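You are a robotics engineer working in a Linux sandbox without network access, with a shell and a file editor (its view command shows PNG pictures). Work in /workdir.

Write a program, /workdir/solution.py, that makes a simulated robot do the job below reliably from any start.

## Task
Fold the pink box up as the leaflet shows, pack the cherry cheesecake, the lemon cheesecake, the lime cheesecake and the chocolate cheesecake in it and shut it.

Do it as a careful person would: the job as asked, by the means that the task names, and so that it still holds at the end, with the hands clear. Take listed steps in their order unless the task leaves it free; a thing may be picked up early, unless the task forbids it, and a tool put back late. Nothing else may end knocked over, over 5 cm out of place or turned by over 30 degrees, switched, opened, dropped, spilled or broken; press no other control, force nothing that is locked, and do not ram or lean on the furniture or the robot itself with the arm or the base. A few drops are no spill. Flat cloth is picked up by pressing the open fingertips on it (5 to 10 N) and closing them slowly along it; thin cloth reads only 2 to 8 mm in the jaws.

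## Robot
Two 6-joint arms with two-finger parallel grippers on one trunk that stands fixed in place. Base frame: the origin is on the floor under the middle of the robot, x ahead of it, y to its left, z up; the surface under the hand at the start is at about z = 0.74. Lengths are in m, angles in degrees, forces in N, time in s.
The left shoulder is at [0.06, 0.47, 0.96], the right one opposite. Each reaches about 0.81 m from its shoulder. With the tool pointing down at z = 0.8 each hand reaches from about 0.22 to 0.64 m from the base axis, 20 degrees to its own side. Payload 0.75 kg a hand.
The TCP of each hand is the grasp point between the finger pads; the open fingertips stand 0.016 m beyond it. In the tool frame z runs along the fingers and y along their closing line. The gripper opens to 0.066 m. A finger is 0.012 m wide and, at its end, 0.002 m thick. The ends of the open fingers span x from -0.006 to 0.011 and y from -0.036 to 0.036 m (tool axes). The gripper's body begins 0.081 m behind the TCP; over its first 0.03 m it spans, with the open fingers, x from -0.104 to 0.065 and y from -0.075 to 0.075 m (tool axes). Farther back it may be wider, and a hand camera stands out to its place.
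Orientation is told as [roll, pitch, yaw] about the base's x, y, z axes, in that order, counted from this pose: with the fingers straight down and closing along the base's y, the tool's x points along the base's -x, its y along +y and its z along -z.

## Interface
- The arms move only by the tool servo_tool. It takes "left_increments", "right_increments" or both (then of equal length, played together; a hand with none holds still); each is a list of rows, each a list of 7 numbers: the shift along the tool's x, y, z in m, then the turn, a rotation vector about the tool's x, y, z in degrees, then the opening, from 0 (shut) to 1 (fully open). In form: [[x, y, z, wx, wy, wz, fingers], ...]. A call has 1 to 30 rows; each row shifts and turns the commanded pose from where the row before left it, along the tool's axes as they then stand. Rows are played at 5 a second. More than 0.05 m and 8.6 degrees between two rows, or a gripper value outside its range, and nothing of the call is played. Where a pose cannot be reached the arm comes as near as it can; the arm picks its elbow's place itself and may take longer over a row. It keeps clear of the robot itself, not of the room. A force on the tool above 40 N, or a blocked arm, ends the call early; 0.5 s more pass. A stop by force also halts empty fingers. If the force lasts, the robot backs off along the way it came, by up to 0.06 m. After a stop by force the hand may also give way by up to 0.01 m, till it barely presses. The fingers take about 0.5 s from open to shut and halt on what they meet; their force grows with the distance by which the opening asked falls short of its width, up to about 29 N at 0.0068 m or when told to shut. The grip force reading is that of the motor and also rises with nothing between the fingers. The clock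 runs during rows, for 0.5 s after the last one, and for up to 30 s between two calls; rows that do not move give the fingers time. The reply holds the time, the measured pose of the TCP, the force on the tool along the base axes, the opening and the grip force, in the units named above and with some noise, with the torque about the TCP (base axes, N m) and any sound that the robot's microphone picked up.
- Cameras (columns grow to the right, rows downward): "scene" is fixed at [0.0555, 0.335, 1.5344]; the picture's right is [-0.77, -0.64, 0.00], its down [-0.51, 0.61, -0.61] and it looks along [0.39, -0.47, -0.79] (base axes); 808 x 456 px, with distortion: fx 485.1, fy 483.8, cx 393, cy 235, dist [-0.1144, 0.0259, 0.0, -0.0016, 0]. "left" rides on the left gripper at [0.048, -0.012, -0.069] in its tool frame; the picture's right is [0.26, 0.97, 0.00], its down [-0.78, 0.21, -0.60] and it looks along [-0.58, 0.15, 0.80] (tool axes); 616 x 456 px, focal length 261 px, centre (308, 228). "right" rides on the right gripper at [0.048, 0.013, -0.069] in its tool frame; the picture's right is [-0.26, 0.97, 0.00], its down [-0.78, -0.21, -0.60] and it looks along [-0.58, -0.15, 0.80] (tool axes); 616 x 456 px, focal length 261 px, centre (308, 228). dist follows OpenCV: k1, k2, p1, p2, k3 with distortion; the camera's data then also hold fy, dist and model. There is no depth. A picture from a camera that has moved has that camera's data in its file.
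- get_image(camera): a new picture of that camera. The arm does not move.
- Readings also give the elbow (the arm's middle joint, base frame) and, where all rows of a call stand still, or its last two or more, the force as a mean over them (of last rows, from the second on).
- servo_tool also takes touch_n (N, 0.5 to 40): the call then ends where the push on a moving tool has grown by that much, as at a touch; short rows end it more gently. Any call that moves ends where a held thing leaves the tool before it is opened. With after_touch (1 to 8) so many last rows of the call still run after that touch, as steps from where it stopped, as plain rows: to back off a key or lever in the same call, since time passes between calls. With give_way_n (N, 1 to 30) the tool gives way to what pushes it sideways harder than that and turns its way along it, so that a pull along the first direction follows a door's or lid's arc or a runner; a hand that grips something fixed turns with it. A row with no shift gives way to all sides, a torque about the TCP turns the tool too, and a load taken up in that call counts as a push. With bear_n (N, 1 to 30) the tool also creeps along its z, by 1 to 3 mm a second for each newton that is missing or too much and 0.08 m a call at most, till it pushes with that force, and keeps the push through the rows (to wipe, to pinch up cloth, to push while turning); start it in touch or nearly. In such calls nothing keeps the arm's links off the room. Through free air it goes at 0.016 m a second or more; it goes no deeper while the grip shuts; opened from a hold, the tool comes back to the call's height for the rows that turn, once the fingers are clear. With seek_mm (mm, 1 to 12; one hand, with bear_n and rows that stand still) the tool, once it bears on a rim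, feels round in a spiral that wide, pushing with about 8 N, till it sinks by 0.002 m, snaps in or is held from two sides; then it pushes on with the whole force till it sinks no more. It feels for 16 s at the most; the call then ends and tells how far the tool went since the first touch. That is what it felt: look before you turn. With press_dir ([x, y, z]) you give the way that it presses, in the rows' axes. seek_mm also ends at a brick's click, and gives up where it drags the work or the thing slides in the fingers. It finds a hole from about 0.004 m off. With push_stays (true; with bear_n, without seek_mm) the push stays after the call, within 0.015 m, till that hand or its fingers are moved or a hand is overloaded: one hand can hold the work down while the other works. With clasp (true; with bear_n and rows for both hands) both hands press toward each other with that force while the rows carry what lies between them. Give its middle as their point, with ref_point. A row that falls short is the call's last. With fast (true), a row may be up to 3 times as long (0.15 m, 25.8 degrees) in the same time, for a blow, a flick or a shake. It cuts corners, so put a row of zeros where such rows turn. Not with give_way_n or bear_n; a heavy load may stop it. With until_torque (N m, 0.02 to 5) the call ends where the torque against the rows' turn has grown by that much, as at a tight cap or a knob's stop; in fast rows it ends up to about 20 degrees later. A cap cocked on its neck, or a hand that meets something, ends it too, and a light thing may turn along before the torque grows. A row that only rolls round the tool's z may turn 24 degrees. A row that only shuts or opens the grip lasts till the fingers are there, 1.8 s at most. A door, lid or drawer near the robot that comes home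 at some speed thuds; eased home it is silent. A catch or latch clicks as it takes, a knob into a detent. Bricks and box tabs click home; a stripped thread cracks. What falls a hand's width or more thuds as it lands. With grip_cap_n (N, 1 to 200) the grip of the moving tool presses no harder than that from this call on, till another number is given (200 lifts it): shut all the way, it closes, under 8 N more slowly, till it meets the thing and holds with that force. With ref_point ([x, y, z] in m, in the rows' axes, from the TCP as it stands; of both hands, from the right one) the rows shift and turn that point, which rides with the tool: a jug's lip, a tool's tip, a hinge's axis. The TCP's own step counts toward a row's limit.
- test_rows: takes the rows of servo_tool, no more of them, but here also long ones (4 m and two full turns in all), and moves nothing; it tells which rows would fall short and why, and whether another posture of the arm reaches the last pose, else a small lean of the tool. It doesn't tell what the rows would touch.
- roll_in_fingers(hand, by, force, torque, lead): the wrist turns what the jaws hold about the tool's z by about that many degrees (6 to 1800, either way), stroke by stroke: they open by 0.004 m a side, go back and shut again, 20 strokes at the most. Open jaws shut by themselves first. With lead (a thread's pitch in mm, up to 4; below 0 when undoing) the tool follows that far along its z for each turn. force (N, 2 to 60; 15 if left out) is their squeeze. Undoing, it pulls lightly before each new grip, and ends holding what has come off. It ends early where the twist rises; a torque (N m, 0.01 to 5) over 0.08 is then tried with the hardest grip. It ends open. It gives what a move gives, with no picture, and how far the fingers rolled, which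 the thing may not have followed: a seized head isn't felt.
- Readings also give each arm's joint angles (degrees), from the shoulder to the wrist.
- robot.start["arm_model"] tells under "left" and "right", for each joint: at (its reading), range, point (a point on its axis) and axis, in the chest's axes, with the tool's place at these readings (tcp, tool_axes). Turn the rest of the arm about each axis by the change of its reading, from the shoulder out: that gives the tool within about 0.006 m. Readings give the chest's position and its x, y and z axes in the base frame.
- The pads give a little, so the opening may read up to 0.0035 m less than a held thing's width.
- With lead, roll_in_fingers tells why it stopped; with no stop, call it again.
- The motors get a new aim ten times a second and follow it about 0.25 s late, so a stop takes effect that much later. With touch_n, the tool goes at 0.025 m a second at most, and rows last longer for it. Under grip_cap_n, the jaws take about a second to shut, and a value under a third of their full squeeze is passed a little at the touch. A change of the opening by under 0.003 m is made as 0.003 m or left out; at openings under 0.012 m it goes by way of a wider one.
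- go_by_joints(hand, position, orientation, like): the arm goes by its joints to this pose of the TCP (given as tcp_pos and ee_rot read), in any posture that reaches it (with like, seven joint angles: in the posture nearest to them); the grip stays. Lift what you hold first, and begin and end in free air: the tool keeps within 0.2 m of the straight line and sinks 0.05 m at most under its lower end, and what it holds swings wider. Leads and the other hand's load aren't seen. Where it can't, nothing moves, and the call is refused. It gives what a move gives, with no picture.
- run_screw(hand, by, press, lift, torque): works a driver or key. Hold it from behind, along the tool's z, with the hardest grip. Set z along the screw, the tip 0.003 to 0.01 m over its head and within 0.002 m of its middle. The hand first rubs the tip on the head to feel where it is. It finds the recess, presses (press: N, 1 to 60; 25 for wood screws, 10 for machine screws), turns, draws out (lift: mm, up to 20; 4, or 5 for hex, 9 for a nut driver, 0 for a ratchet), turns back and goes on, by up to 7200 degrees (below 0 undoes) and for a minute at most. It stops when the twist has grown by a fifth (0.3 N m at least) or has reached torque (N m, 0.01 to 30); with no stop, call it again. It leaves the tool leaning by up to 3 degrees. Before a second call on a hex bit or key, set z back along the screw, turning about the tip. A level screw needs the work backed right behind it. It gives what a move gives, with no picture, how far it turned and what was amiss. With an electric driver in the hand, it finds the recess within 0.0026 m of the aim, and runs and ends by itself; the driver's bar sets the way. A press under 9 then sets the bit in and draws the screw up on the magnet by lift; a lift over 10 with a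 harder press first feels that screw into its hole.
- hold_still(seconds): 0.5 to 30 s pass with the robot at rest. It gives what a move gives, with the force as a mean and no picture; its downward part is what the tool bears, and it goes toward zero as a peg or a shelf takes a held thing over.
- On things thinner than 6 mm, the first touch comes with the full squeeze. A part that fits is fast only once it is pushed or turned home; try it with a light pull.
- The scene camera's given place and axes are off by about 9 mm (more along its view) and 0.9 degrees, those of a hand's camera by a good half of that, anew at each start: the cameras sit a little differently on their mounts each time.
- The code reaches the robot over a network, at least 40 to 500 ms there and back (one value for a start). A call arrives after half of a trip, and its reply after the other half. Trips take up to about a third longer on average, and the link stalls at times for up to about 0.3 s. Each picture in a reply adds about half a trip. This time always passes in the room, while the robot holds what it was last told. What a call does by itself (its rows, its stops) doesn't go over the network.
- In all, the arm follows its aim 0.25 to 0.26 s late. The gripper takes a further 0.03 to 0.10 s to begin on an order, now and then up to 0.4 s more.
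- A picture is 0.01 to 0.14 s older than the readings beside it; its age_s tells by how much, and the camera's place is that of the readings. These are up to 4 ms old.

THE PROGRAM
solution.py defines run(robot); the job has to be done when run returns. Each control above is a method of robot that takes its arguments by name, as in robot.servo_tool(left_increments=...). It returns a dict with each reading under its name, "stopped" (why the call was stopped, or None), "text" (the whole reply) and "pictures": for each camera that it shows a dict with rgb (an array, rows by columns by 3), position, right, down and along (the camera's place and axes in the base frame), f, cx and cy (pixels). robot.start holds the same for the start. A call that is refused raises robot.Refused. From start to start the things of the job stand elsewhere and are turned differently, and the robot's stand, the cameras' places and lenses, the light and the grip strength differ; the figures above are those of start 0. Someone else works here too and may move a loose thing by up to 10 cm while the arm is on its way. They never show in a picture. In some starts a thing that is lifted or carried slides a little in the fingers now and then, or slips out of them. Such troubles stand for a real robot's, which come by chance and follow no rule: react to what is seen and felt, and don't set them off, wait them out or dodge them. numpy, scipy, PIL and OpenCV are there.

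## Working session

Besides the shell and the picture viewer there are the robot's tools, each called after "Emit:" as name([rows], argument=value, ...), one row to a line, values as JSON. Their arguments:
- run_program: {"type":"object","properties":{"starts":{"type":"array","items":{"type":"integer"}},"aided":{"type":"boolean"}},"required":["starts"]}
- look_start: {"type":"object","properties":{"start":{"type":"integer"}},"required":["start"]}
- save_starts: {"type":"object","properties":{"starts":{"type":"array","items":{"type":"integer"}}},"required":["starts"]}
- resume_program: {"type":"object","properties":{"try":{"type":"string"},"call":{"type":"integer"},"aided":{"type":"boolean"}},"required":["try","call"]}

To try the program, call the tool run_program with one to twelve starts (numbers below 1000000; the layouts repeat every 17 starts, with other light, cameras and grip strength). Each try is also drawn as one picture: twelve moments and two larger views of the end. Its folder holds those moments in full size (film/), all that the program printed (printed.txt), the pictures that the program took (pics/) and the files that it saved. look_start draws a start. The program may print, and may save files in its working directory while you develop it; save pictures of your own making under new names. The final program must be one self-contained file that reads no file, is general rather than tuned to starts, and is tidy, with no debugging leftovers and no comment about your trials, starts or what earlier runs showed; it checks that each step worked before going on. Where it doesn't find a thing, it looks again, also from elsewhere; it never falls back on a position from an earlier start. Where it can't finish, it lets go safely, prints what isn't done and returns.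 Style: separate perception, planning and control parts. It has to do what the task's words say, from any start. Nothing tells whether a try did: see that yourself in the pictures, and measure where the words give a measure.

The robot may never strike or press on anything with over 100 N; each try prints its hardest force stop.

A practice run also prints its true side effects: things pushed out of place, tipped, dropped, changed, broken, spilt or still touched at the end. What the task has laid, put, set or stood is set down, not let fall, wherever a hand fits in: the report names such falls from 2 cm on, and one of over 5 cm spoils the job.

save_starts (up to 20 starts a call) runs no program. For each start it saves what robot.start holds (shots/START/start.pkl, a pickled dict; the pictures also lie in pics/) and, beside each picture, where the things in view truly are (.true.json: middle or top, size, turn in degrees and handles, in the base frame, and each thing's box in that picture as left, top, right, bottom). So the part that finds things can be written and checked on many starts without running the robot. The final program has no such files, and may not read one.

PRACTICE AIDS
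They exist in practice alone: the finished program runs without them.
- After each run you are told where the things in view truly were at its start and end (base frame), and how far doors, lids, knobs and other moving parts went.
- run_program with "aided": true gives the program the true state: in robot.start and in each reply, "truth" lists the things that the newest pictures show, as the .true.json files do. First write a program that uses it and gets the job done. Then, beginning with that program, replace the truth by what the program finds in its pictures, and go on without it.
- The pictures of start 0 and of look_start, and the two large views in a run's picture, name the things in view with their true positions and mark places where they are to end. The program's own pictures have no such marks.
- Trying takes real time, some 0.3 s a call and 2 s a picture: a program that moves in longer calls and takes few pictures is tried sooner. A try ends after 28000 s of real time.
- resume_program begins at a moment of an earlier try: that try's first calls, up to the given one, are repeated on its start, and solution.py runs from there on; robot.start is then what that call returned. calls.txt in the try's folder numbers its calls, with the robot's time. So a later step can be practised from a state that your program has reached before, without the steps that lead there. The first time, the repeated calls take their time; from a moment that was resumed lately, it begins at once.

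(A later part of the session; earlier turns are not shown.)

```bash
cd /workdir; cat src/parts/p5_job.py
```

```text
# ==================================================================================================
# The job: each step looks, acts and checks; after a setback it is taken up again from what is seen
# ==================================================================================================

class Job:
    """The steps of the leaflet, the packing and the shutting."""

    TRIES = 8

    def __init__(self, robot):
        self.rig = Rig(robot)
        self.world, self.planner = self.rig.world, self.rig.planner
        self.uncalibrated = set(HANDS)
        self.pins = {}                       # hand -> the key with which it presses the card down
        self.doubts = {}                     # fold -> its range, while its angle is unconfirmed
        self.locked = False                  # whether the front wall's tabs are in their slots
        self.seated = False                  # whether they were pressed home since it was last held
        self.confirmed = False               # whether the wide view outweighs a close one that fails
        self.spots = list(SPOTS)             # those that are still free
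        self.tried = Counter()               # how often each cake has been reached for
        self.taken_from = None               # the key at which the cake in the hand was taken

    def steps(self):
        step = functools.partial
        return [('find the box and the cakes', self.survey),
                ('raise the two sides', self.raise_sides),
                ('fold the four ears', self.fold_ears),
                ('raise the front wall', self.raise_front),
                ('roll the inner wall over the ears', self.roll_front),
                ('raise the back wall', self.raise_back),
                ('fold the wings and the flap', self.fold_wings),
                *[(f'pack the {flavour} cheesecake', step(self.pack, flavour)) for flavour in FLAVOURS],
                ('shut the box', self.shut)]

    def run(self):
        steps = self.steps()
        for number, (title, action) in enumerate(steps):
            if not self.persist(title, action):
                self.withdraw()
                print('Not done:', '; '.join(title for title, _ in steps[number:]))
                return
        self.withdraw()
        print('The box is folded, packed and shut.')

    def persist(self, title, action):
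        for attempt in range(self.TRIES):
            self.confirmed = attempt >= self.TRIES // 2
            try:
                if attempt:
                    self.recover()
                action()
                return True
            except Setback as setback:
                print(f'{title}: {setback}')
        return False

    # ---- Looking ---------------------------------------------------------------------------------

    def look(self, camera):
        picture = self.rig.look(camera)
        if camera in self.uncalibrated and self.rig.gap(camera) > OPEN - 12 \
                and self.world.fit_mount(picture):
            self.uncalibrated.discard(camera)
        return picture

    def glance(self, hand):
        """Check the box from close by just before acting; returns the picture."""
        before, picture = self.world.place, self.look(hand)
        self.world.nudge(1, 0.3)
        if not self.world.follow([picture]) and not self.confirmed:
            raise Setback('the box is not as it was last seen')
        if norm(self.world.place[:2] - before[:2]) > 0.025:
            raise Setback('the box has moved')
        return picture

    def aim(self, hand):
        """The box frame after a glance."""
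        self.glance(hand)
        return self.world.box

    def inspect(self, hand, view):
        """Find the box's place and its doubtful folds from a viewpoint, or else from others."""
        self.go_to_view(hand, view)
        if not self.world.follow([self.look(hand)], self.doubts, anywhere=True):
            self.search_box()
        self.doubts = {}

    def go_to_view(self, hand, view):
        """Go to a viewpoint in the box frame, or as near to it as the arm reaches."""
        key = view.on(self.world.box)
        back = unit((self.rig.arms[hand].kinematics.shoulder - key.tip) * [1, 1, 0])
        options = [key.shifted(*back * distance) for distance in range(0, 200, 25)]
        self.rig.travel(hand, options[self.planner.choose(hand, [[k] for k in options], np.eye(4))[0]])

    def search_box(self):
        self.release()
        for left, right in zip(TABLE_VIEWS['left'], TABLE_VIEWS['right']):
            self.rig.travel('right', right)
            self.rig.travel('left', left)
            pictures = [self.look(camera) for camera in ('right', 'left', 'scene')]
            if self.world.follow(pictures, self.doubts, anywhere=True):
                self.rig.travel('left', LEFT_PARK)
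                return
        raise Setback('the box is not to be seen')

    def survey(self):
        rig, world = self.rig, self.world
        for left, right in zip(TABLE_VIEWS['left'], TABLE_VIEWS['right']):
            rig.jump('right', right)
            rig.jump('left', left)
            scene = self.look('scene')
            if world.find_blank([self.look('right'), scene]):
                break
        else:
            raise Setback('the flat box is not to be seen')
        self.inspect('right', ABOVE_BASE)
        picture = self.look('left')
        world.align(picture)
        world.board = find_board([(p, world.camera(p)[0]) for p in (picture, scene)])
        self.search_cakes(FLAVOURS)
        rig.travel('left', LEFT_PARK)

    def search_cakes(self, wanted):
        """Look the table over, and the box once it is a tray, until these cakes have been seen."""
        world, best = self.world, {}
        views = TABLE_VIEWS['left'] + [ABOVE_TRAY.on(world.box)] * self.locked
        for view in views[:1] + views[:0:-1]:
            self.go_to_view('left', view.on(inverse(world.box)))
            picture = self.look('left')
            world.follow([picture])
            camera = world.camera(picture)[0]
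            for base in (BOARD_SIZE[2], 0):
                for sighting in find_cakes(picture, camera, TABLE + (base + CAKE_HEIGHT) * MM):
                    flavour = flavour_of(sighting.tint)
                    score = sighting.score + 0.25 * (world.over_board(sighting.top) == bool(base))
                    if flavour in wanted and score > best.get(flavour, 0) \
                            and not world.is_packed(sighting.top):
                        best[flavour] = score
                        world.cakes[flavour] = fit_rim(picture, camera, sighting.top)[0]
            if len(best) == len(wanted):
                return
        raise Setback('no cheesecake seen of ' + ', '.join(set(wanted) - set(best)))

    # ---- Holding the box down, letting go and moving it ------------------------------------------

    def pin(self, hand, options, force):
        """Press the card on the table with a hand's fingertips, unless it already does so."""
        if any(self.pins.get(hand) is option for option in options):
            return
        self.release(hand)
        key = self.planner.pick(hand, options)
        self.rig.travel(hand, key.raised(65).jaws(OPEN), self.world.box)
        box = self.aim(hand)
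        self.rig.approach(hand, key.raised(9), box)
        self.pins[hand] = key
        self.rig.move(box, step=4, **{hand: [key.pressing(4), key.pressing(force)]})

    def release(self, *hands):
        """Take these hands, or both, off the card that they press."""
        for hand in hands or HANDS:
            if self.pins.pop(hand, None):
                goal = self.rig.goal[hand]
                self.rig.move(step=15, **{hand: [goal, goal.raised(85)]})

    def let_go(self):
        """Open the working hand and draw it back, then take the other one off the card."""
        if self.world.held is not None:
            self.put_back()
        for hand in HANDS:
            goal = self.rig.goal[hand]
            if hand not in self.pins and goal.tip[2] < TABLE + 0.14:
                wider = goal.jaws(min(OPEN, self.rig.gap(hand) + 16), rows=3)
                self.rig.move(step=12, grip=Rig.FULL_GRIP,
                              **{hand: [wider, self.planner.retreat(hand, wider)]})
        self.release()
        self.world.nudge(8, 3)

    def recover(self):
        self.let_go()
        if self.world.cakes:
            self.rig.travel('left', LEFT_PARK)
            self.inspect('right', ABOVE_LID if self.locked else ABOVE_BASE)

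    def withdraw(self):
        """Leave the hands empty and clear of everything."""
        for action in (self.let_go, lambda: self.rig.travel('left', LEFT_PARK),
                       lambda: self.rig.travel('right', TABLE_VIEWS['right'][0])):
            try:
                action()
            except Setback as setback:
                print(f'withdraw: {setback}')

    def bring_box(self, name, *later):
        """See to it that the box lies where a stage can be done, and later ones too if possible."""
        for _ in range(3):
            if self.planner.suits(name):
                return
            holds = [CREASES[side].astride(self.world.angle(side)) for side in ('side_r', 'side_l')
                     if self.world.angle(side) > 60]
            places = self.planner.places_near(name, turning=bool(holds))
            place, slack = self.planner.station((name, *later), places)
            if later and slack < 0.002:
                place, slack = self.planner.station([name], places)
            if place is None:
                raise Setback('there is no room to move the box within reach')
            if norm((place - self.world.place) * [1, 1, 0.15]) < 0.008:
                return
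            self.release()
            holds = [key for key in holds if self.planner.can_slide('right', key, place)]
            if self.locked:
                self.slide_by_front(place)
            elif holds:
                self.slide_by_side(place, holds[0])
            else:
                self.drag(place)

    def way_to(self, place):
        """Box frames from where the box lies to a place."""
        count = int(norm((place - self.world.place) * [1, 1, 0.2]) / 0.01) + 2
        return [on_table(p) for p in np.linspace(self.world.place, place, count)[1:]]

    def drag(self, place):
        """Draw the flat blank along under two fingertips."""
        self.pin('right', BASE_PINS['right'], 9)
        key = self.pins['right'].pressing(9)
        pull = 4 * unit(np.r_[place[:2] - self.world.place[:2], 0])
        keys = [key.on(box) for box in self.way_to(np.r_[place[:2], self.world.place[2]])]
        self.rig.move(right=[replace(k, force=k.force + pull) for k in keys])
        self.world.nudge(15, 6, np.r_[place[:2], self.world.place[2]])
        self.release()
        self.inspect('right', ABOVE_BASE)

    def slide_by_side(self, place, key):
        rig, world = self.rig, self.world
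        rig.travel('left', LEFT_PARK)
        rig.travel('right', key.backed(50), world.box)
        rig.approach('right', key, self.aim('right'))
        rig.grasp('right', 'the card', (0.8, 6))
        way = self.way_to(place)
        rig.move(right=[key.jaws(0).on(box) for box in way])
        world.nudge(8, 3, place)
        rig.move(way[-1], step=15, right=[key.jaws(40, rows=3), key.backed(60)])
        self.inspect('right', ABOVE_BASE)

    def grip_front(self, grip):
        """Take the finished front wall between the left fingers."""
        rig = self.rig
        key = self.planner.pick('left', [on_wall(22, 36, tilt) for tilt in (6, 10, 14)])
        self.inspect('left', BEFORE_FRONT)
        rig.travel('left', key.raised(55), self.world.box)
        rig.approach('left', key, self.aim('left'))
        self.seated = False
        rig.grasp('left', 'the front wall', (6, 16), grip, rest=3)
        return key

    def slide_by_front(self, place):
        key = self.grip_front(8)
        way = self.way_to(place)
        self.rig.move(left=[key.jaws(0).on(box) for box in way])
        self.world.nudge(6, 2, place)
        self.rig.move(way[-1], step=15, grip=Rig.FULL_GRIP, left=[key.jaws(36, rows=3), key.raised(70)])
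        self.check_front()
        self.press_front(10)

    # ---- Folding ---------------------------------------------------------------------------------

    def stand(self, crease, inset, roll):
        """Set the standing finger on the card; returns the box frame as the finger felt it."""
        rig, box, key = self.rig, self.world.box, crease.key(inset, roll, OPEN)
        rig.approach('right', key.raised(7), box, tolerance=1)
        rig.move(box, step=3, right=[key.raised(1), key.pressing(5)])
        box = pose(position=np.clip(rig.error('right'), -0.004, 0.004)) @ box
        rig.rebase('right', key.on(box))
        return box

    def pinch(self, crease, target):
        """Pinch a panel's edge once, and fold it as far towards a target as the hold allows."""
        rig, world, name = self.rig, self.world, crease.hinges[0]
        fold = max(0, world.angle(*crease.hinges))
        above = crease.key(*crease.start(fold), OPEN).raised(crease.length * sind(fold) + 25)
        rig.travel('right', above, world.box)
        self.glance('right')
        fold = max(0, world.angle(*crease.hinges))
        inset, roll = crease.start(fold)
        box = self.stand(crease, inset, roll)
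        self.doubts[name] = 0, 110
        world.nudge(8, 2)
        world.loosen(1 + fold / 10, *[ear for ear in EARS if ear.endswith(name[-2:])])
        try:
            if fold - roll < 22:
                self.lift_edge(crease, inset, crease.lifting(inset, fold, roll), box)
            else:
                stages = crease.bending(inset, fold, roll, target)
                self.bend_panel(crease, inset, stages, box, 30 if stages[-1][0] == target else 1)
        except Slipped:
            world.loosen(15, name)
        finally:
            self.unpinch(crease, inset, box)

    def lift_edge(self, crease, inset, stages, box):
        """Squeeze a low panel's edge lightly and take it up by rolling the hand."""
        rig, rest, press = self.rig, crease.rest(stages[-1][0]), crease.LIFTING_PRESS
        self.world.expect(8, **{crease.hinges[0]: rest})
        keys = [crease.touching(inset, stage, press, 3).jaws(0) for stage in stages]
        rig.move(right=rig.goal['right'].pressing(press))
        rig.move(box, rest=3, grip=11 if stages[0][0] < crease.FLAT else 8, right=keys[0].jaws(0, 4))
        if rig.gap('right') < crease.width(inset, *stages[0]) - 12:
            raise Setback("the finger missed the card's edge")
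        rig.arms['right'].holding = True
        rig.move(box, rest=4, right=keys[1:])
        rig.arms['right'].holding = False
        rig.move(box, right=[crease.touching(inset, stage, 16, 2).jaws(0)
                             for stage in stages[::-2] if stage[0] > rest])

    def bend_panel(self, crease, inset, stages, box, held):
        """Close the jaws over a panel, hold it there for so many seconds and ease it back."""
< truncated lines 319-438 >
...(box, step=4, rest=3, left=down)
            self.release('right')
            self.lock(self.draw_in())
        self.go_to_view('right', ABOVE_LID)
        self.check_front()
        self.press_front(15)

    def check_front(self):
        """See that the front wall stands, as it only does while its tabs hold."""
        self.doubts['front'] = 30, 95
        self.inspect('left', BEFORE_FRONT)
        self.locked = self.world.angle('front') > 78
        if not self.locked:
            self.world.expect(15, top=60, inner=60)
            raise Setback('the front wall is not locked')

    def press_front(self, seconds):
        """Bear on the front wall, and on the lid if it is down: tabs go home and folds take a set."""
        rig = self.rig
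        key = self.planner.pick('left', [on_front_edge(tilt) for tilt in (3, 6, 9, 12)])
        rig.travel('left', key.raised(38), self.world.box)
        box = self.aim('left')
        rig.approach('left', key.raised(9), box, tolerance=1)
        rig.move(box, step=3, rest=3, left=[key.raised(2).pressing(4), key.pressing(24)])
        rig.wait(seconds)
        rig.move(box, step=10, left=[key.raised(2), key.raised(48)])
        self.world.nudge(2, 1)
        self.seated = True

    def draw_in(self):
        """Draw the box nearer by the half-rolled wall while the left hand comes upright."""
        place = self.planner.station(['lock'], self.planner.places_ahead('lock'), 0.008)[0]
        if place is None:
            raise Setback('there is no room to draw the box within reach')
        half = on_table((self.world.place + place) / 2)
        self.rig.move(step=8, turn=3, grip=Rig.FULL_GRIP, left=[
            straddling(-72, 27, 18, 17, x=ASIDE).on(half),
            straddling(-73, 22, 9, 14, x=ASIDE).on(on_table(place))])
        self.world.nudge(4, 1, place)
        return self.world.box

    def lock(self, box):
        """Close the double wall and drive its tabs into their slots."""
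        rig, world = self.rig, self.world
        world.expect(5, front=90, top=45, inner=120, side_l=87, side_r=87)
        rig.move(box, step=2, rest=3, left=on_wall(20, 0, 8, ASIDE).jaws(0, rows=3))
        for tilt in (0, -6):
            if not rig.clicks and 13.5 < rig.gap('left') < 28:
                self.lever_inner_wall(box, tilt)
        if not rig.clicks and 6 < rig.gap('left') < 14:
            self.press_ridge(box)
        if not rig.clicks:
            world.expect(15, front=70, top=40, inner=90)
            raise Setback('the tabs did not click')
        self.locked = True
        world.expect(1, front=90, side_l=89, side_r=89, **dict.fromkeys(EARS, 90))
        world.expect(3, top=77, inner=102)
        self.doubts = {}
        wide = on_wall(17, 28, 8, ASIDE)
        rig.move(box, step=15, left=[wide.jaws(28, rows=3), wide.raised(60)])

    def lever_inner_wall(self, box, least_tilt):
        """Shut an inner wall whose tabs have run aground: the inner finger lifts it as it pushes."""
        levers = [wall_lever(tilt) for tilt in range(least_tilt, 7, 3)]
        down, shut = levers[self.planner.choose('left', [down for down, _ in levers], box, -0.003)[0]]
        self.rig.move(box, step=4, left=down)
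        self.rig.move(box, step=2, rest=3, left=shut)

    def press_ridge(self, box):
        """Press on the closed wall's top, with the jaws just tight enough to guide the tabs."""
        rig = self.rig
        rig.travel('right', on_ridge(-10, 100), box)
        rig.move(box, step=14, right=[on_ridge(-76, 75), on_ridge(-76, 62)])
        for force, width in ((14, 7), (24, 7), (24, 9), (24, 0), *[(26, 10), (26, 0)] * 3):
            if not rig.clicks:
                rig.move(box, step=2, rest=3, right=on_ridge(-75, 53, force),
                         left=on_wall(17, width, 8, ASIDE).jaws(width, rows=3).pressing(6))
        rig.move(box, step=12, right=[on_ridge(-75, 56), on_ridge(-70, 75), on_ridge(0, 110)])

    def raise_back(self):
        """Tip the box so that the right hand gets under the lid, and swing lid and back wall up."""
        rig, world = self.rig, self.world
        if world.angle('back') > 25:
            return
        self.bring_box('back', 'wings')
        self.inspect('right', ABOVE_LID)
        wall = self.grip_front(Rig.FULL_GRIP).jaws(0)
        box = world.box
        self.doubts.update(back=(0, 70), lid=(-10, 40))
        rig.travel('right', beyond_flap(345, 30), box)
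        rig.move(box, turn=4, left=[wall.on(tipped(part * TIPPING)) for part in np.arange(1, 5) / 4])
        rig.move(box, step=12, right=beyond_flap(288, 22))
        rig.move(box, left=[wall.on(tipped(angle)) for angle in np.linspace(TIPPING, 0, 8)[1:]],
                 right=[under_flap(40 - angle, 0).on(tipped(angle))
                        for angle in np.linspace(TIPPING, 0, 8)[1:]])
        world.expect(8, back=36, lid=10)
        world.nudge(4, 1.5)
        rig.move(box, rest=3, right=[under_flap(angle, 8) for angle in range(41, 91, 7)])
        rig.move(box, rest=18, right=[under_flap(91, angle) for angle in (15, 22, 30)])
        rig.move(box, right=[under_flap(91, 20), under_flap(91, 10),
                             *[under_flap(angle, 5) for angle in range(85, 29, -8)],
                             behind(280, 125), beyond_flap(360, 90)])
        rig.move(box, step=15, left=[wall.jaws(30, rows=3), wall.jaws(30).raised(60)])
        self.inspect('right', ABOVE_LID)
        if world.angle('back') < 25:
            raise Setback('the back wall did not come up')

    def fold_wings(self):
        def unfolded():
            return [name for name in (*WINGS, 'flap') if self.world.angle(name) < TWISTS[name].least]

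        for name in unfolded():
            self.bring_box('wings')
            self.pin('left', BASE_PINS['left'], 15)
            self.doubts.update(back=(0, 60), lid=(-10, 40))
            self.twist(name)
            if name == 'flap':
                self.world.expect(6, back=min(self.world.angle('back'), 19))
            self.world.loosen(4, 'back', 'lid', name)
            self.inspect('right', ABOVE_LID)
        if unfolded():
            raise Setback('a wing or the flap has sprung back')
        self.release()

    # ---- Packing and shutting --------------------------------------------------------------------

    def see_cake(self, flavour, near, reach):
        """The middle of a cake's top, seen by the left hand within reach of a point; or None.

        Where the loose cakes around it stand is noted too.
        """
        picture = self.look('left')
        self.world.follow([picture])
        camera, guesses = self.world.camera(picture)[0], []
        for sighting in find_cakes(picture, camera, near[2], near[:2] - 0.1, near[:2] + 0.1)[::-1]:
            name = flavour_of(sighting.tint)
            if name == flavour:
                guesses.insert(0, sighting.top)
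            elif name in self.world.cakes and norm(sighting.top - near) > 0.04 \
                    and not self.world.is_packed(sighting.top):
                self.world.cakes[name] = sighting.top
        for guess in guesses + [near]:
            top, share = fit_rim(picture, camera, guess)
            if share > 0.4 and norm(top[:2] - near[:2]) < reach:
                return top
        return None

    def pack(self, flavour):
        rig, world = self.rig, self.world
        waiting = [name for name in FLAVOURS if name not in world.packed]
        if not self.locked and not world.packed:
            self.roll_front()
        self.bring_box('pack')
        self.check_front()
        if not self.seated:
            self.press_front(10)
        if self.tried[flavour] or not world.packed:
            self.search_cakes(waiting)
        self.tried[flavour] += 1

        # Far cakes have to be held with leaning fingers, which suits the back row.
        shoulder = rig.arms['left'].kinematics.shoulder
        waiting.sort(key=lambda name: -norm(world.cakes[name] - shoulder))
        spot = self.spots[waiting.index(flavour)]
        tilts = self.planner.spot_tilts(spot)
        tilt = self.take_cake(flavour, tilts)
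        self.place_cake(on_spot(spot, np.clip(tilt, *tilts), 0))
        top = self.see_cake(flavour, apply(world.box, spot_top(spot)),
                            0.008 if self.tried[flavour] < 2 else 0.015)
        if top is None:
            raise Setback('the cake is not on its spot')
        world.packed[flavour] = apply(inverse(world.box), top)
        self.spots.remove(spot)

    def take_cake(self, flavour, tilts):
        """Lift a cake with a light grip; returns the fingers' tilt."""
        def key_now():
            return on_cake(world.cakes[flavour], *grasp)

        def look_again(reach):
            top = self.see_cake(flavour, world.cakes[flavour], reach)
            if top is None:
                raise Setback('the cake is not where it was seen')
            world.cakes[flavour] = top

        rig, world = self.rig, self.world
        grasp = None
        for _ in range(3):
            last, grasp = grasp, self.planner.cake_grasp(flavour, tilts)
            if last and np.allclose(grasp, last, atol=7):
                break
            rig.travel('left', key_now().raised(60))
            look_again(0.03)
        rig.approach('left', key_now().raised(28), tolerance=1.5)
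        look_again(0.01)
        key, top = key_now(), world.cakes[flavour]
        rig.move(step=8, free=True, left=key)
        rig.grasp('left', 'the cake', (34, 50), grip=4, rest=8)
        del world.cakes[flavour]
        self.taken_from, world.held = key.jaws(0), inverse(key.pose) @ pose(position=top)
        rig.move(step=12, left=self.taken_from.raised(45))
        return grasp[0]

    def place_cake(self, key):
        """Carry the cake to a key in the box, allowing for how it is seen to sit in the fingers."""
        rig, world = self.rig, self.world
        rig.travel('left', key.raised(65), world.box, lowest=73)
        picture = self.glance('left')
        if rig.gap('left') < 30:
            raise Setback('the cake slipped from the fingers')
        cake = world.tool('left') @ world.held
        top, share = fit_rim(picture, world.camera(picture)[0], cake[:3, 3], cake[:3, 2])
        slid = (top - cake[:3, 3]) @ world.tool('left')[:3, :3] * [1, 0, 1] * (share > 0.3)
        key = key.shifted(*-np.clip(key.pose[:3, :3] @ slid / MM, -6, (6, 6, 0)))
        rig.approach('left', key.raised(35), world.box, tolerance=2)
        self.set_down(key.on(world.box))
        world.nudge(2, 1)

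    def set_down(self, key):
        rig = self.rig
        rig.move(step=7, rest=2, left=key.raised(-1))
        self.world.held = None
        rig.move(left=key.raised(-1).jaws(CAKE_FREE, rows=3))
        rig.move(step=12, left=key.jaws(CAKE_FREE).raised(75))

    def put_back(self):
        """Set a cake that is still in the fingers down where it was taken."""
        if self.rig.gap('left') > 30:
            self.rig.travel('left', self.taken_from.raised(40), lowest=73)
            self.set_down(self.taken_from)
        self.world.held = None

    def swing_lid(self):
        """Take the lid up from behind and lean it over until the flap hangs above the front wall."""
        rig, world = self.rig, self.world
        if world.angle('back', 'lid') < 60:
            self.inspect('right', ABOVE_LID)
            box, back, lid = world.box, world.angle('back'), world.angle('lid')
            _, y, z = card_point('lid', 0, 276.2, 0, back=back, lid=lid)
            under = max(12, z - 50)
            rig.travel('right', behind(y + 30, z + 50, OPEN), box)
            rig.move(box, free=True, right=[behind(y + 25, under, OPEN), behind(y - 15, under, OPEN)])
        else:
            # A lid that has sprung back is bent evenly at its two creases.
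            box, lid = world.box, min(world.angle('back', 'lid') / 2, 67)
            back = min(world.angle('back', 'lid') - lid, 90)
            rig.travel('right', behind_lid(back, lid, -35), box)
        self.doubts.update(back=(0, 95), lid=(0, 95))
        rig.move(box, step=15, right=[behind_lid(angle, lid, (angle - 90) / 5)
                                      for angle in np.linspace(back, 90, 9)])
        rig.move(box, step=10, right=[behind_lid(90, angle, force=angle / 22)
                                      for angle in np.linspace(min(lid + 8, 67), 67, 8)])
        world.expect(2, back=89)
        world.expect(4, lid=67)
        world.nudge(4, 1)

    def tuck(self):
        """Bend the flap in behind the front wall and press the lid down; the right hand backs the box."""
        rig, world = self.rig, self.world
        flap = world.angle('flap')
        self.doubts.update(back=(0, 95), lid=(0, 95), flap=(0, 110))
        rig.travel('left', on_flap(23, flap, 30, back=90), world.box)
        box = self.aim('left')
        rig.approach('left', on_flap(23, flap, 8, back=90), box)
        rig.move(box, step=5, left=on_flap(23, flap + 5))
        rig.approach('right', [behind_lid(90, 67, -25), behind(100, 90, OPEN),
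                               behind(94, 38, OPEN, at=(5, 0, 0))], box)
        backing = [behind(84, 38, OPEN, force=(0, -force, 0), at=(5, 0, 0)) for force in (1, 2.5)]
        rig.move(box, step=5, right=backing[0])
        rig.move(box, step=5, rest=3, right=backing[1],
                 left=[on_flap(23, angle, force=(angle - 55) / 20) for angle in (70, 80, 90, 100, 106)])
        rig.move(box, rest=3, left=[on_flap(slope, np.interp(slope, (12, 17), (100, 106)), force=2.5)
                                    for slope in (20, 17, 14, 12)])
        rig.move(box, turn=5, rest=3, left=[on_lid(11, 30, 30, 2), on_lid(10, 10, 32, 2), on_lid(9, 3, 32, 2)])
        rig.move(box, step=4, rest=12, left=[on_lid(5, 3, 32, 3), on_lid(1, 3, 32, 5), on_lid(0, 3, 32, 12)])
        rig.move(box, step=6, left=[on_lid(0, 3, 32, off=5), on_lid(0, 3, 32, off=50)],
                 right=behind(110, 70, OPEN))
        world.expect(2, back=87, lid=92, flap=88)
        world.nudge(4, 1)

    def is_shut(self):
        angle = self.world.angle
        return angle('back') > 80 and angle('back', 'lid') > 174 and angle('flap') > 70

    def shut(self):
        self.go_to_view('right', ABOVE_LID)
        self.check_front()
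        if not self.is_shut():
            if self.world.angle('back', 'lid') < 130:
                self.bring_box('pack')
                self.go_to_view('left', BEFORE_FRONT)
            self.swing_lid()
            self.inspect('left', BEFORE_FRONT)
            self.tuck()
            self.inspect('left', BEFORE_FRONT)
        if not self.is_shut():
            raise Setback('the lid is not down')
        self.press_front(25)
        self.doubts.update(back=(40, 95), lid=(40, 95))
        self.inspect('left', BEFORE_FRONT)
        if not self.is_shut():
            raise Setback('the lid has come up again')


def run(robot):
    Job(robot).run()
```

```bash
cd /workdir; sed -n 316,442p src/parts/p5_job.py
```

```text
    def bend_panel(self, crease, inset, stages, box, held):
        """Close the jaws over a panel, hold it there for so many seconds and ease it back."""
        rig, rest, press = self.rig, crease.rest(stages[-1][0], held), crease.BENDING_PRESS
        self.world.expect(8, **{crease.hinges[0]: rest})
        keys = [replace(rig.goal['right'].on(inverse(box)).pressing(press), rows=3)]
        for fold, roll in stages:
            key, over = crease.touching(inset, (fold, roll), press, 2), fold - roll - 85
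            keys.append(key.jaws(key.width - np.clip(1 + over / 10, 1, 1.5)))
        rig.move(box, turn=4, grip=Rig.FULL_GRIP, right=keys)
        rig.wait(held)

        # The jaws answer a row sooner than the arm, so they are told a row later.
        back = [crease.touching(inset, stage, 7) for stage in stages[::-1]
                if stage[0] > rest or stage is stages[-1]]
        rig.move(box, right=[key.jaws(last.width) for last, key in zip(back, back[1:])] + back[-1:])

    def unpinch(self, crease, inset, box):
        """Open the jaws about the standing finger and lift them off the panel."""
        rig, rest = self.rig, self.world.angle(crease.hinges[0])
        roll = np.degrees(np.arcsin(rig.goal['right'].pose[:3, 2] @ box[:3, :3] @ crease.outward))
        upright = max(0, min(roll, rest - 60))
        width = min(OPEN, max(rig.arms['right'].opening, rig.gap('right')) + 4)
        wider = min(OPEN, max(width, crease.width(inset, rest, upright) + 12))
        loose, clear = crease.key(inset, roll, width), crease.key(inset, upright, wider)
        rig.move(box, step=15, grip=Rig.FULL_GRIP, right=[
            replace(loose.pressing(6), rows=2), loose.raised(4), replace(clear.raised(9), rows=3),
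            clear.raised(65)])

    def crease_up(self, name, stages, view, target, enough, least):
        """Pinch a panel until it stays at an angle that is enough, or at last at the least one."""
        crease = CREASES[name]
        for pinches in range(8):
            if self.world.angle(*crease.hinges) > (enough if pinches < 5 else least):
                return
            self.bring_box(*stages)
            self.pinch(crease, target)
            self.inspect('right', view)
        raise Setback('the panel does not stay up')

    def raise_sides(self):
        """Raise the far side first, unless the box has to be turned for it by the near one."""
        planner, names = self.planner, ['side_l', 'side_r']
        if self.world.angle('side_l') < 5 and not planner.suits('side_l') and planner.station(
                ['side_l'], planner.places_near('side_l', turning=False), 0.002)[1] < 0.002:
            names.reverse()
        for name in names:
            self.crease_up(name, [name], ABOVE_BASE, 143, 81, 76)

    def twist(self, name):
        """Grip a panel by its faces, fold it over and ease it back to where it rests."""
        rig, world, twist = self.rig, self.world, TWISTS[name]
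        rig.travel('right', twist.key(world.folds).backed(45).jaws(26), world.box)
        box = self.aim('right')
        folds, rest = world.folds, rest_angle(twist.target, twist.held)
        rig.approach('right', twist.key(folds), box)
        self.doubts[name] = -20, 120
        world.nudge(4, 2)
        rig.grasp('right', 'the card', (0.8, 6))
        world.loosen(30, name)
        rig.move(box, rest=4, right=twist.sweep(folds, world.angle(name)))
        if rig.gap('right') < 0.8:
            raise Setback('the card slipped from the fingers')
        world.expect(4, **{name: rest})
        if twist.held:
            rig.wait(twist.held)
        back = twist.sweep(folds, rest)[-2::-1]
        rig.move(box, step=12, right=back + [back[-1].jaws(20, rows=3), back[-1].backed(45)])

    def fold_ears(self):
        def open_ears():
            return [ear for ear in EARS if self.world.angle(ear) < TWISTS[ear].least]

        for ear in open_ears():
            self.bring_box('ears', 'front', 'roll')
            self.pin('left', FRONT_PINS[ear[-2:]], 14)
            self.twist(ear)
            self.world.loosen(2, 'side' + ear[-2:])
        self.release()
        self.rig.travel('left', LEFT_PARK)
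        self.inspect('right', ABOVE_BASE)
        if open_ears():
            raise Setback('an ear has sprung back')

    def raise_front(self):
        rig, world = self.rig, self.world
        if world.angle('front') > 25:
            return
        self.crease_up('inner', ('front', 'roll'), ABOVE_FRONT, 60, 16, 14)
        self.bring_box('front', 'roll')
        self.pin('right', BASE_PINS['right'], 19)
        (above, low), wedge, away = front_scoop()
        rig.travel('left', above, world.box)
        box = self.aim('left')
        rig.approach('left', low, box)
        self.doubts.update(front=(0, 70), inner=(0, 60))
        rig.move(box, step=7, rest=4, left=wedge)
        rig.move(box, step=12, left=away)
        world.expect(6, front=35)
        world.loosen(4, 'inner', *EARS[::3])
        world.nudge(3, 1)
        self.inspect('left', BEFORE_FRONT)
        if world.angle('front') < 25:
            raise Setback('the front wall did not come up')

    def roll_front(self):
        rig, world = self.rig, self.world
        if not self.locked:
            self.bring_box('roll')
            self.pin('right', BASE_PINS['right'], 19)
            rolls = [front_roll(tilt) for tilt in (30, 32, 34, 37, 40)]
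            chosen = self.planner.choose('left', [sum(roll, []) for roll in rolls], world.box, 0)[0]
            begin, peck, ease, level, down = rolls[chosen]
            rig.clicks = 0
            rig.travel('left', begin[0].backed(25), world.box)
            box = self.aim('left')
            self.doubts.update(front=(0, 95), top=(0, 90), inner=(0, 130))
            rig.approach('left', begin, box)
            world.expect(15, front=55, top=15, inner=60)
            rig.move(box, step=7, rest=12, left=peck)
            rig.move(box, step=10, left=ease)
            rig.move(box, step=6, rest=3, left=level)
            rig.move(box, step=4, rest=3, left=down)
            self.release('right')
            self.lock(self.draw_in())
        self.go_to_view('right', ABOVE_LID)
        self.check_front()
```

```bash
cd /workdir; cat src/parts/p4_control.py; cat tmp/pv.py; cat l.sh; cat build.sh
```

```text
# ==================================================================================================
# Control: the soft arms, and the calls to the robot
# ==================================================================================================

class Arm:
    """An arm's readings, its commanded pose, and a model of how its joints sag, rub and give."""

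    STIFFNESS = np.array([165.0, 210, 300, 80, 150, 13])
    MOST_PUSH = 31                           # keeps the force reading under the robot's stop

    def __init__(self, start, hand):
        self.hand, self.kinematics = hand, Kinematics(start, hand)
        self.read(start)
        self.mount = inverse(self.reading) @ camera_pose(start['pictures'][hand])
        self.opening = self.width / MM
        self.way = np.zeros(6)               # in which each joint last moved, from -1 to 1
        self.holding = False                 # whether it would matter if the jaws lost their hold
        self.adrift = False                  # whether the commanded pose is only roughly known
        self.play = np.radians([0, 1.25, 0.35, 0, 0, 0, 0.17, 1.1, 0.47, 0.15, 0.25, 0.18, 2, 1.7])
        self.play_covariance = np.diag(np.radians(
            [0.03, 0.25, 0.2, 0.1, 0.1, 0.05, 0.05, 0.25, 0.12, 0.05, 0.08, 0.05, 1, 0.5]) ** 2)
        self.stand_still()

    def read(self, reply):
        self.reading = tool_pose(reply, self.hand)
        joints = np.radians(reply[self.hand + '_joint angles'])[Kinematics.JOINTS]
        self.joints = self.kinematics.solve(self.reading, joints)[0]
        self.width = reply[self.hand + '_grip_width']

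    def stand_still(self):
        """Take the measured pose as the commanded one."""
        self.commanded, self.aim, self.wrench = self.reading, self.joints, np.zeros(6)

    def lag(self, joints, way):
        """The matrix that takes the figures of sag and friction to reading less command."""
        far = norm(self.kinematics.stretch(self.kinematics.forward(joints))[:2]) - 0.45
        matrix = np.c_[np.eye(6), -np.diag(way), np.zeros((6, 2))]
        matrix[1, 12:] = far, -way[1] * far
        return matrix

    def command(self, joints, wrench):
        """The pose to command so that the joints come to these and the tool pushes with a wrench."""
        self.way = np.clip(self.way + (joints - self.aim) / np.radians(0.12), -1, 1)
        self.aim, self.wrench = joints, wrench
        size = norm(wrench[:3])
        lag = self.lag(joints, self.way * (1 - 0.5 * min(1, size / 18))) @ self.play
        jacobian = self.kinematics.jacobian(joints)[1]
        if size > 1:
            friction = self.STIFFNESS * (self.lag(joints, np.zeros(6)) @ self.play - lag)
            rub = np.linalg.lstsq(jacobian.T, friction, rcond=1e-3)[0][:3] @ wrench[:3] / size
            wrench = wrench * min(1, max(10, self.MOST_PUSH - rub) / size)
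        return self.kinematics.forward(joints - lag + jacobian.T @ wrench / self.STIFFNESS)

    def learn(self, before):
        """Refine the figures of sag and friction after a move through free air."""
        commanded, error = self.kinematics.solve(self.commanded, self.joints)
        moved = (self.joints - before) * self.way > np.radians(0.3)
        short = (self.aim - self.joints) * self.way > np.radians(0.05)
        use = (np.abs(self.way) > 0.99) & (moved | short)
        matrix = self.lag(self.joints, self.way)[use]
        surprise = (self.joints - commanded)[use] - matrix @ self.play
        if error > 1e-4 or not use.any() or np.abs(surprise).max() > np.radians(2):
            return
        drift = [0.01, 0.06, 0.04, 0.02, 0.02, 0.02, 0.01, 0.05, 0.03, 0.01, 0.01, 0.01, 0, 0]
        covariance = self.play_covariance + np.diag(np.radians(drift) ** 2)
        noise = np.diag(np.radians([0.06, 0.15, 0.15, 0.1, 0.1, 0.15])[use] ** 2)
        gain = covariance @ matrix.T @ np.linalg.inv(matrix @ covariance @ matrix.T + noise)
        self.play = self.play + gain @ surprise
        self.play_covariance = covariance - gain @ matrix @ covariance


def split(start, end, least=0):
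    """The shifts and turns of the rows from one pose to another, each with the pose it ends at."""
    change, rows = inverse(start) @ end, []
    shift, turn = change[:3, 3], rotvec(change[:3, :3])
    count = int(max(norm(shift) / 0.049, np.degrees(norm(turn)) / 8.5, least)) + 1
    for i in range(count):
        row = np.r_[rot(-turn * i / count) @ shift / count, np.degrees(turn / count)]
        start = start @ pose(rot(turn / count), row[:3])
        rows.append((row.tolist(), start))
    return rows


class Rig:
    """Moves the hands through keys and takes the pictures."""

    FULL_GRIP = 200

    def __init__(self, robot):
        self.robot = robot
        self.arms = {hand: Arm(robot.start, hand) for hand in HANDS}
        self.world = World(robot.start, self.arms)
        self.planner = Planner(self.world)
        self.goal = {hand: Key(self.world.tool(hand)) for hand in HANDS}
        self.clicks = 0

    def call(self, control, **arguments):
        try:
            reply = getattr(self.robot, control)(**arguments)
        except self.robot.Refused as refusal:
            raise Refusal(f'{control} was refused: {refusal}') from refusal
        if control != 'get_image':
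            for arm in self.arms.values():
                arm.read(reply)
        self.clicks += sum(line.count('click') for line in reply['text'].splitlines()
                           if line.startswith('heard'))
        return reply

    def anchor(self, hand, commanded, joints):
        """Command a pose outright, in the posture nearest to these joints."""
        turn = Rotation.from_matrix(commanded[:3, :3] @ FINGERS_DOWN).as_euler('xyz', degrees=True)
        reply = self.call('go_by_joints', hand=hand, position=commanded[:3, 3].tolist(),
                          orientation=turn.tolist(),
                          like=np.degrees(np.insert(joints, 2, 0)).tolist())
        self.arms[hand].adrift = False
        return reply

    def check(self, reply, moving=()):
        """Halt the moving hands if a call was cut short; returns the reason if it is harmless."""
        reason = reply['stopped'] or ''.join(re.findall(r'.*out of reach.*', reply['text']))
        slipped = 'left the tool' in reason
        if not reason or slipped and not any(
                arm.holding and hand in reason for hand, arm in self.arms.items()):
            return reason
        for hand in moving:
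            arm = self.arms[hand]
            arm.stand_still()
            arm.commanded = arm.command(arm.joints, np.zeros(6))
            self.goal[hand] = Key(self.world.tool(hand))
        self.resume()
        raise (Slipped if slipped else Unreachable if 'out of reach' in reason else Setback)(reason)

    def resume(self, poses=None):
        """Restore the commanded poses, for which a stop has put the measured ones."""
        measured = {hand: arm.reading for hand, arm in self.arms.items()}
        for hand, arm in self.arms.items():
            commanded = (poses or {}).get(hand, arm.commanded)
            try:
                self.anchor(hand, commanded, arm.joints)
            except Refusal:
                arm.adrift = True
                self.call('servo_tool', **{hand + '_increments': [
                    row + [arm.opening / OPEN] for row, _ in split(measured[hand], commanded)]})

    def look(self, camera):
        return self.world.picture(camera, self.call('get_image', camera=camera)['pictures'][camera])

    def wait(self, seconds):
        if self.check(self.call('hold_still', seconds=seconds)):
            self.resume()

    def gap(self, hand):
        """The opening that the jaws read, in millimetres."""
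        return self.arms[hand].width / MM

    def error(self, hand):
        return apply(self.world.tool(hand), TIP) - self.goal[hand].tip

    def path(self, hand, keys, step, turn):
        """The tool's pose, its opening and its wrench for each row on the way through keys."""
        arm, last, path = self.arms[hand], self.goal[hand], []
        opening, wrench = arm.opening, arm.wrench
        for key in keys:
            opening = float(np.clip(opening if key.width is None else key.width, 0, OPEN))
            swing = rotvec(key.pose[:3, :3] @ last.pose[:3, :3].T)
            shift, more = key.tip - last.tip, key.wrench - wrench
            count = int(np.ceil(max(norm(shift) / MM / step, np.degrees(norm(swing)) / turn,
                                    norm(more[:3]) / 6, key.rows, 1)))
            for part in np.arange(1, count + 1) / count:
                axes = rot(swing * part) @ last.pose[:3, :3]
                path.append((pose(axes, last.tip + shift * part - axes @ TIP), opening,
                             wrench + more * part))
            last, wrench = key, key.wrench
        joints = [arm.aim]
        for tool, _, _ in path:
            joints.append(self.planner.joints(hand, tool, joints[-1]))
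        return [(q, opening, wrench) for q, (_, opening, wrench) in zip(joints[1:], path)]

    def rows(self, hand, path):
        """The rows that command a path, each with the pose that it ends at."""
        arm, rows = self.arms[hand], []
        for joints, opening, wrench in path:
            last, swing = arm.commanded, np.abs(joints - arm.aim).max()
            arm.commanded = arm.command(joints, wrench)
            arm.holding &= opening <= arm.opening
            arm.opening = opening
            rows += [(row + [opening / OPEN], end)
                     for row, end in split(last, arm.commanded, swing / 0.25)]
        return rows

    def play(self, rows, options):
        """Play the hands' rows, which are equal in number, going on after harmless stops."""
        done, count = 0, max(map(len, rows.values()))
        while done < count:
            increments = {hand + '_increments': [row for row, _ in rows[hand][done:done + 30]]
                          for hand in rows}
            reason = self.check(self.call('servo_tool', **increments, **options), rows)
            stopped_in = re.search(r'row (\d+)', reason)
            done = min(count, done + (max(1, int(stopped_in[1])) if stopped_in else 30))
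            if reason:
                self.resume({hand: rows[hand][done - 1][1] for hand in rows})

    def move(self, frame=None, step=30, turn=7, rest=1, grip=None, free=False, **keys):
        """Take one hand or both through keys in a frame, by so many mm and degrees a row.

        rest rows of standing still follow. grip caps the jaws' force from now on. A free move
        touches nothing, so that the arms' play can be learnt from it.
        """
        frame = np.eye(4) if frame is None else frame
        keys = {hand: [key.on(frame) for key in (k if isinstance(k, list) else [k])]
                for hand, k in keys.items()}
        paths = {hand: self.path(hand, keys[hand], step, turn) for hand in keys}
        before = {hand: self.arms[hand].joints for hand in keys}
        rows = {hand: self.rows(hand, paths[hand]) for hand in keys}
        count = max(map(len, rows.values())) + rest
        for hand in keys:
            row, last = rows[hand][-1]
            rows[hand] += [([0.0] * 6 + row[6:], last)] * (count - len(rows[hand]))
            self.goal[hand] = Key(keys[hand][-1].pose)
        self.play(rows, {} if grip is None else {'grip_cap_n': grip})
        for hand in keys if free else ():
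            self.arms[hand].learn(before[hand])

    def set_jaws(self, hand, width, grip=FULL_GRIP, rest=1):
        self.move(grip=grip, rest=rest, **{hand: self.goal[hand].jaws(width, rows=3)})

    def grasp(self, hand, thing, widths, grip=FULL_GRIP, rest=1):
        """Shut the jaws on a thing that has to read between two widths."""
        self.set_jaws(hand, 0, grip, rest)
        if self.gap(hand) > widths[1]:
            self.wait(1.5)
        if not widths[0] < self.gap(hand) < widths[1]:
            raise Setback(f'{thing} is not between the fingers')
        self.arms[hand].holding = True

    def jump(self, hand, key):
        """Go by the joints to a key in the base frame; this also fixes the commanded pose."""
        arm = self.arms[hand]
        before = arm.aim = arm.joints
        near = norm(key.tip - apply(self.world.tool(hand), TIP)) < 0.03
        joints = self.planner.joints(hand, key.pose, before) if near \
            else self.planner.posture(hand, key.pose)
        commanded = arm.command(joints, np.zeros(6))
        reply = self.anchor(hand, commanded, joints)
        arm.commanded, self.goal[hand] = commanded, Key(key.pose)
        if self.check(reply, [hand]):
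            self.resume()
        arm.learn(before)

    def travel(self, hand, key, frame=None, lowest=0):
        """Go through free air to a key."""
        def go(straight):
            keys = self.planner.route(hand, self.goal[hand], key, lowest, straight)
            self.move(turn=8, free=True, **{hand: keys})

        key = key if frame is None else key.on(frame)
        try:
            go(straight=True)
        except Unreachable:
            go(straight=False)
        if norm(self.error(hand)) > 0.012 or self.arms[hand].adrift:
            with contextlib.suppress(Refusal):
                self.jump(hand, key)

    def approach(self, hand, keys, frame=None, tolerance=2):
        """Go straight through free air, and correct until the fingertips are at the last key."""
        self.move(frame, step=14, free=True, **{hand: keys})
        with contextlib.suppress(Unreachable):
            for _ in range(3):
                if norm(self.error(hand)) > tolerance * MM:
                    self.arms[hand].aim = self.arms[hand].joints
                    self.move(free=True, **{hand: self.goal[hand]})

    def rebase(self, hand, key):
        """Take a key as the hand's goal, without counting the change as a move of its joints."""
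        arm = self.arms[hand]
        arm.aim, self.goal[hand] = self.planner.joints(hand, key.pose, arm.joints), Key(key.pose)
"""pv.py scale cols run_start:call,call... -> m1.png of the program's own pictures"""
import sys,glob,cv2,numpy as np
z=float(sys.argv[1]);n=int(sys.argv[2]);ims=[]
for spec in sys.argv[3:]:
    run,cs=spec.split(':');d='/workdir/runs/'+run.replace('_','_start')
    fs=sorted(glob.glob(d+'/pics/*.png'));num=lambda f:int(f.split('/')[-1].split('_')[0])
    for c in cs.split(','):
        a,b=(map(int,c.split('-')) if '-' in c else (int(c),)*2)
        for f in fs:
            if a<=num(f)<=b:
                o=cv2.resize(cv2.imread(f),(int(616*z),int(456*z)));cv2.putText(o,run+' '+f.split('/')[-1][:-4],(5,18),0,.55,(255,255,255),2);ims.append(o)
while len(ims)%n:ims.append(ims[0]*0)
cv2.imwrite('/workdir/tmp/m1.png',np.vstack([np.hstack(ims[i:i+n]) for i in range(0,len(ims),n)]))
#!/bin/bash
# l.sh RUN [start] : summary of all starts of a run, or the log of one
cd /workdir/runs
if [ -z "$2" ]; then for d in $(ls -d $1_* | sort -V); do echo "== $d: $(grep STEP $d/out.txt | tail -1 | cut -c1-60) // $(tail -1 $d/out.txt | cut -c1-40)"; grep -E "SETBACK|CRASH|Error|REFUSED|Not done" $d/out.txt | cut -c1-${W:-190}; done
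else grep -E "${3:-.}" $1_start$2/out.txt | awk -v a=${A:-0} -v b=${B:-99999} '{c=substr($2,2)+0; if($2!~/^c[0-9]/||(c>=a&&c<=b))print}' | cut -c1-${W:-190}; fi
#!/bin/bash
cd /workdir/src; cat parts/p[1-5]_*.py > final.py; python3 -m pyflakes final.py 2>/dev/null; python3 -c "import final"; wc -l final.py
```

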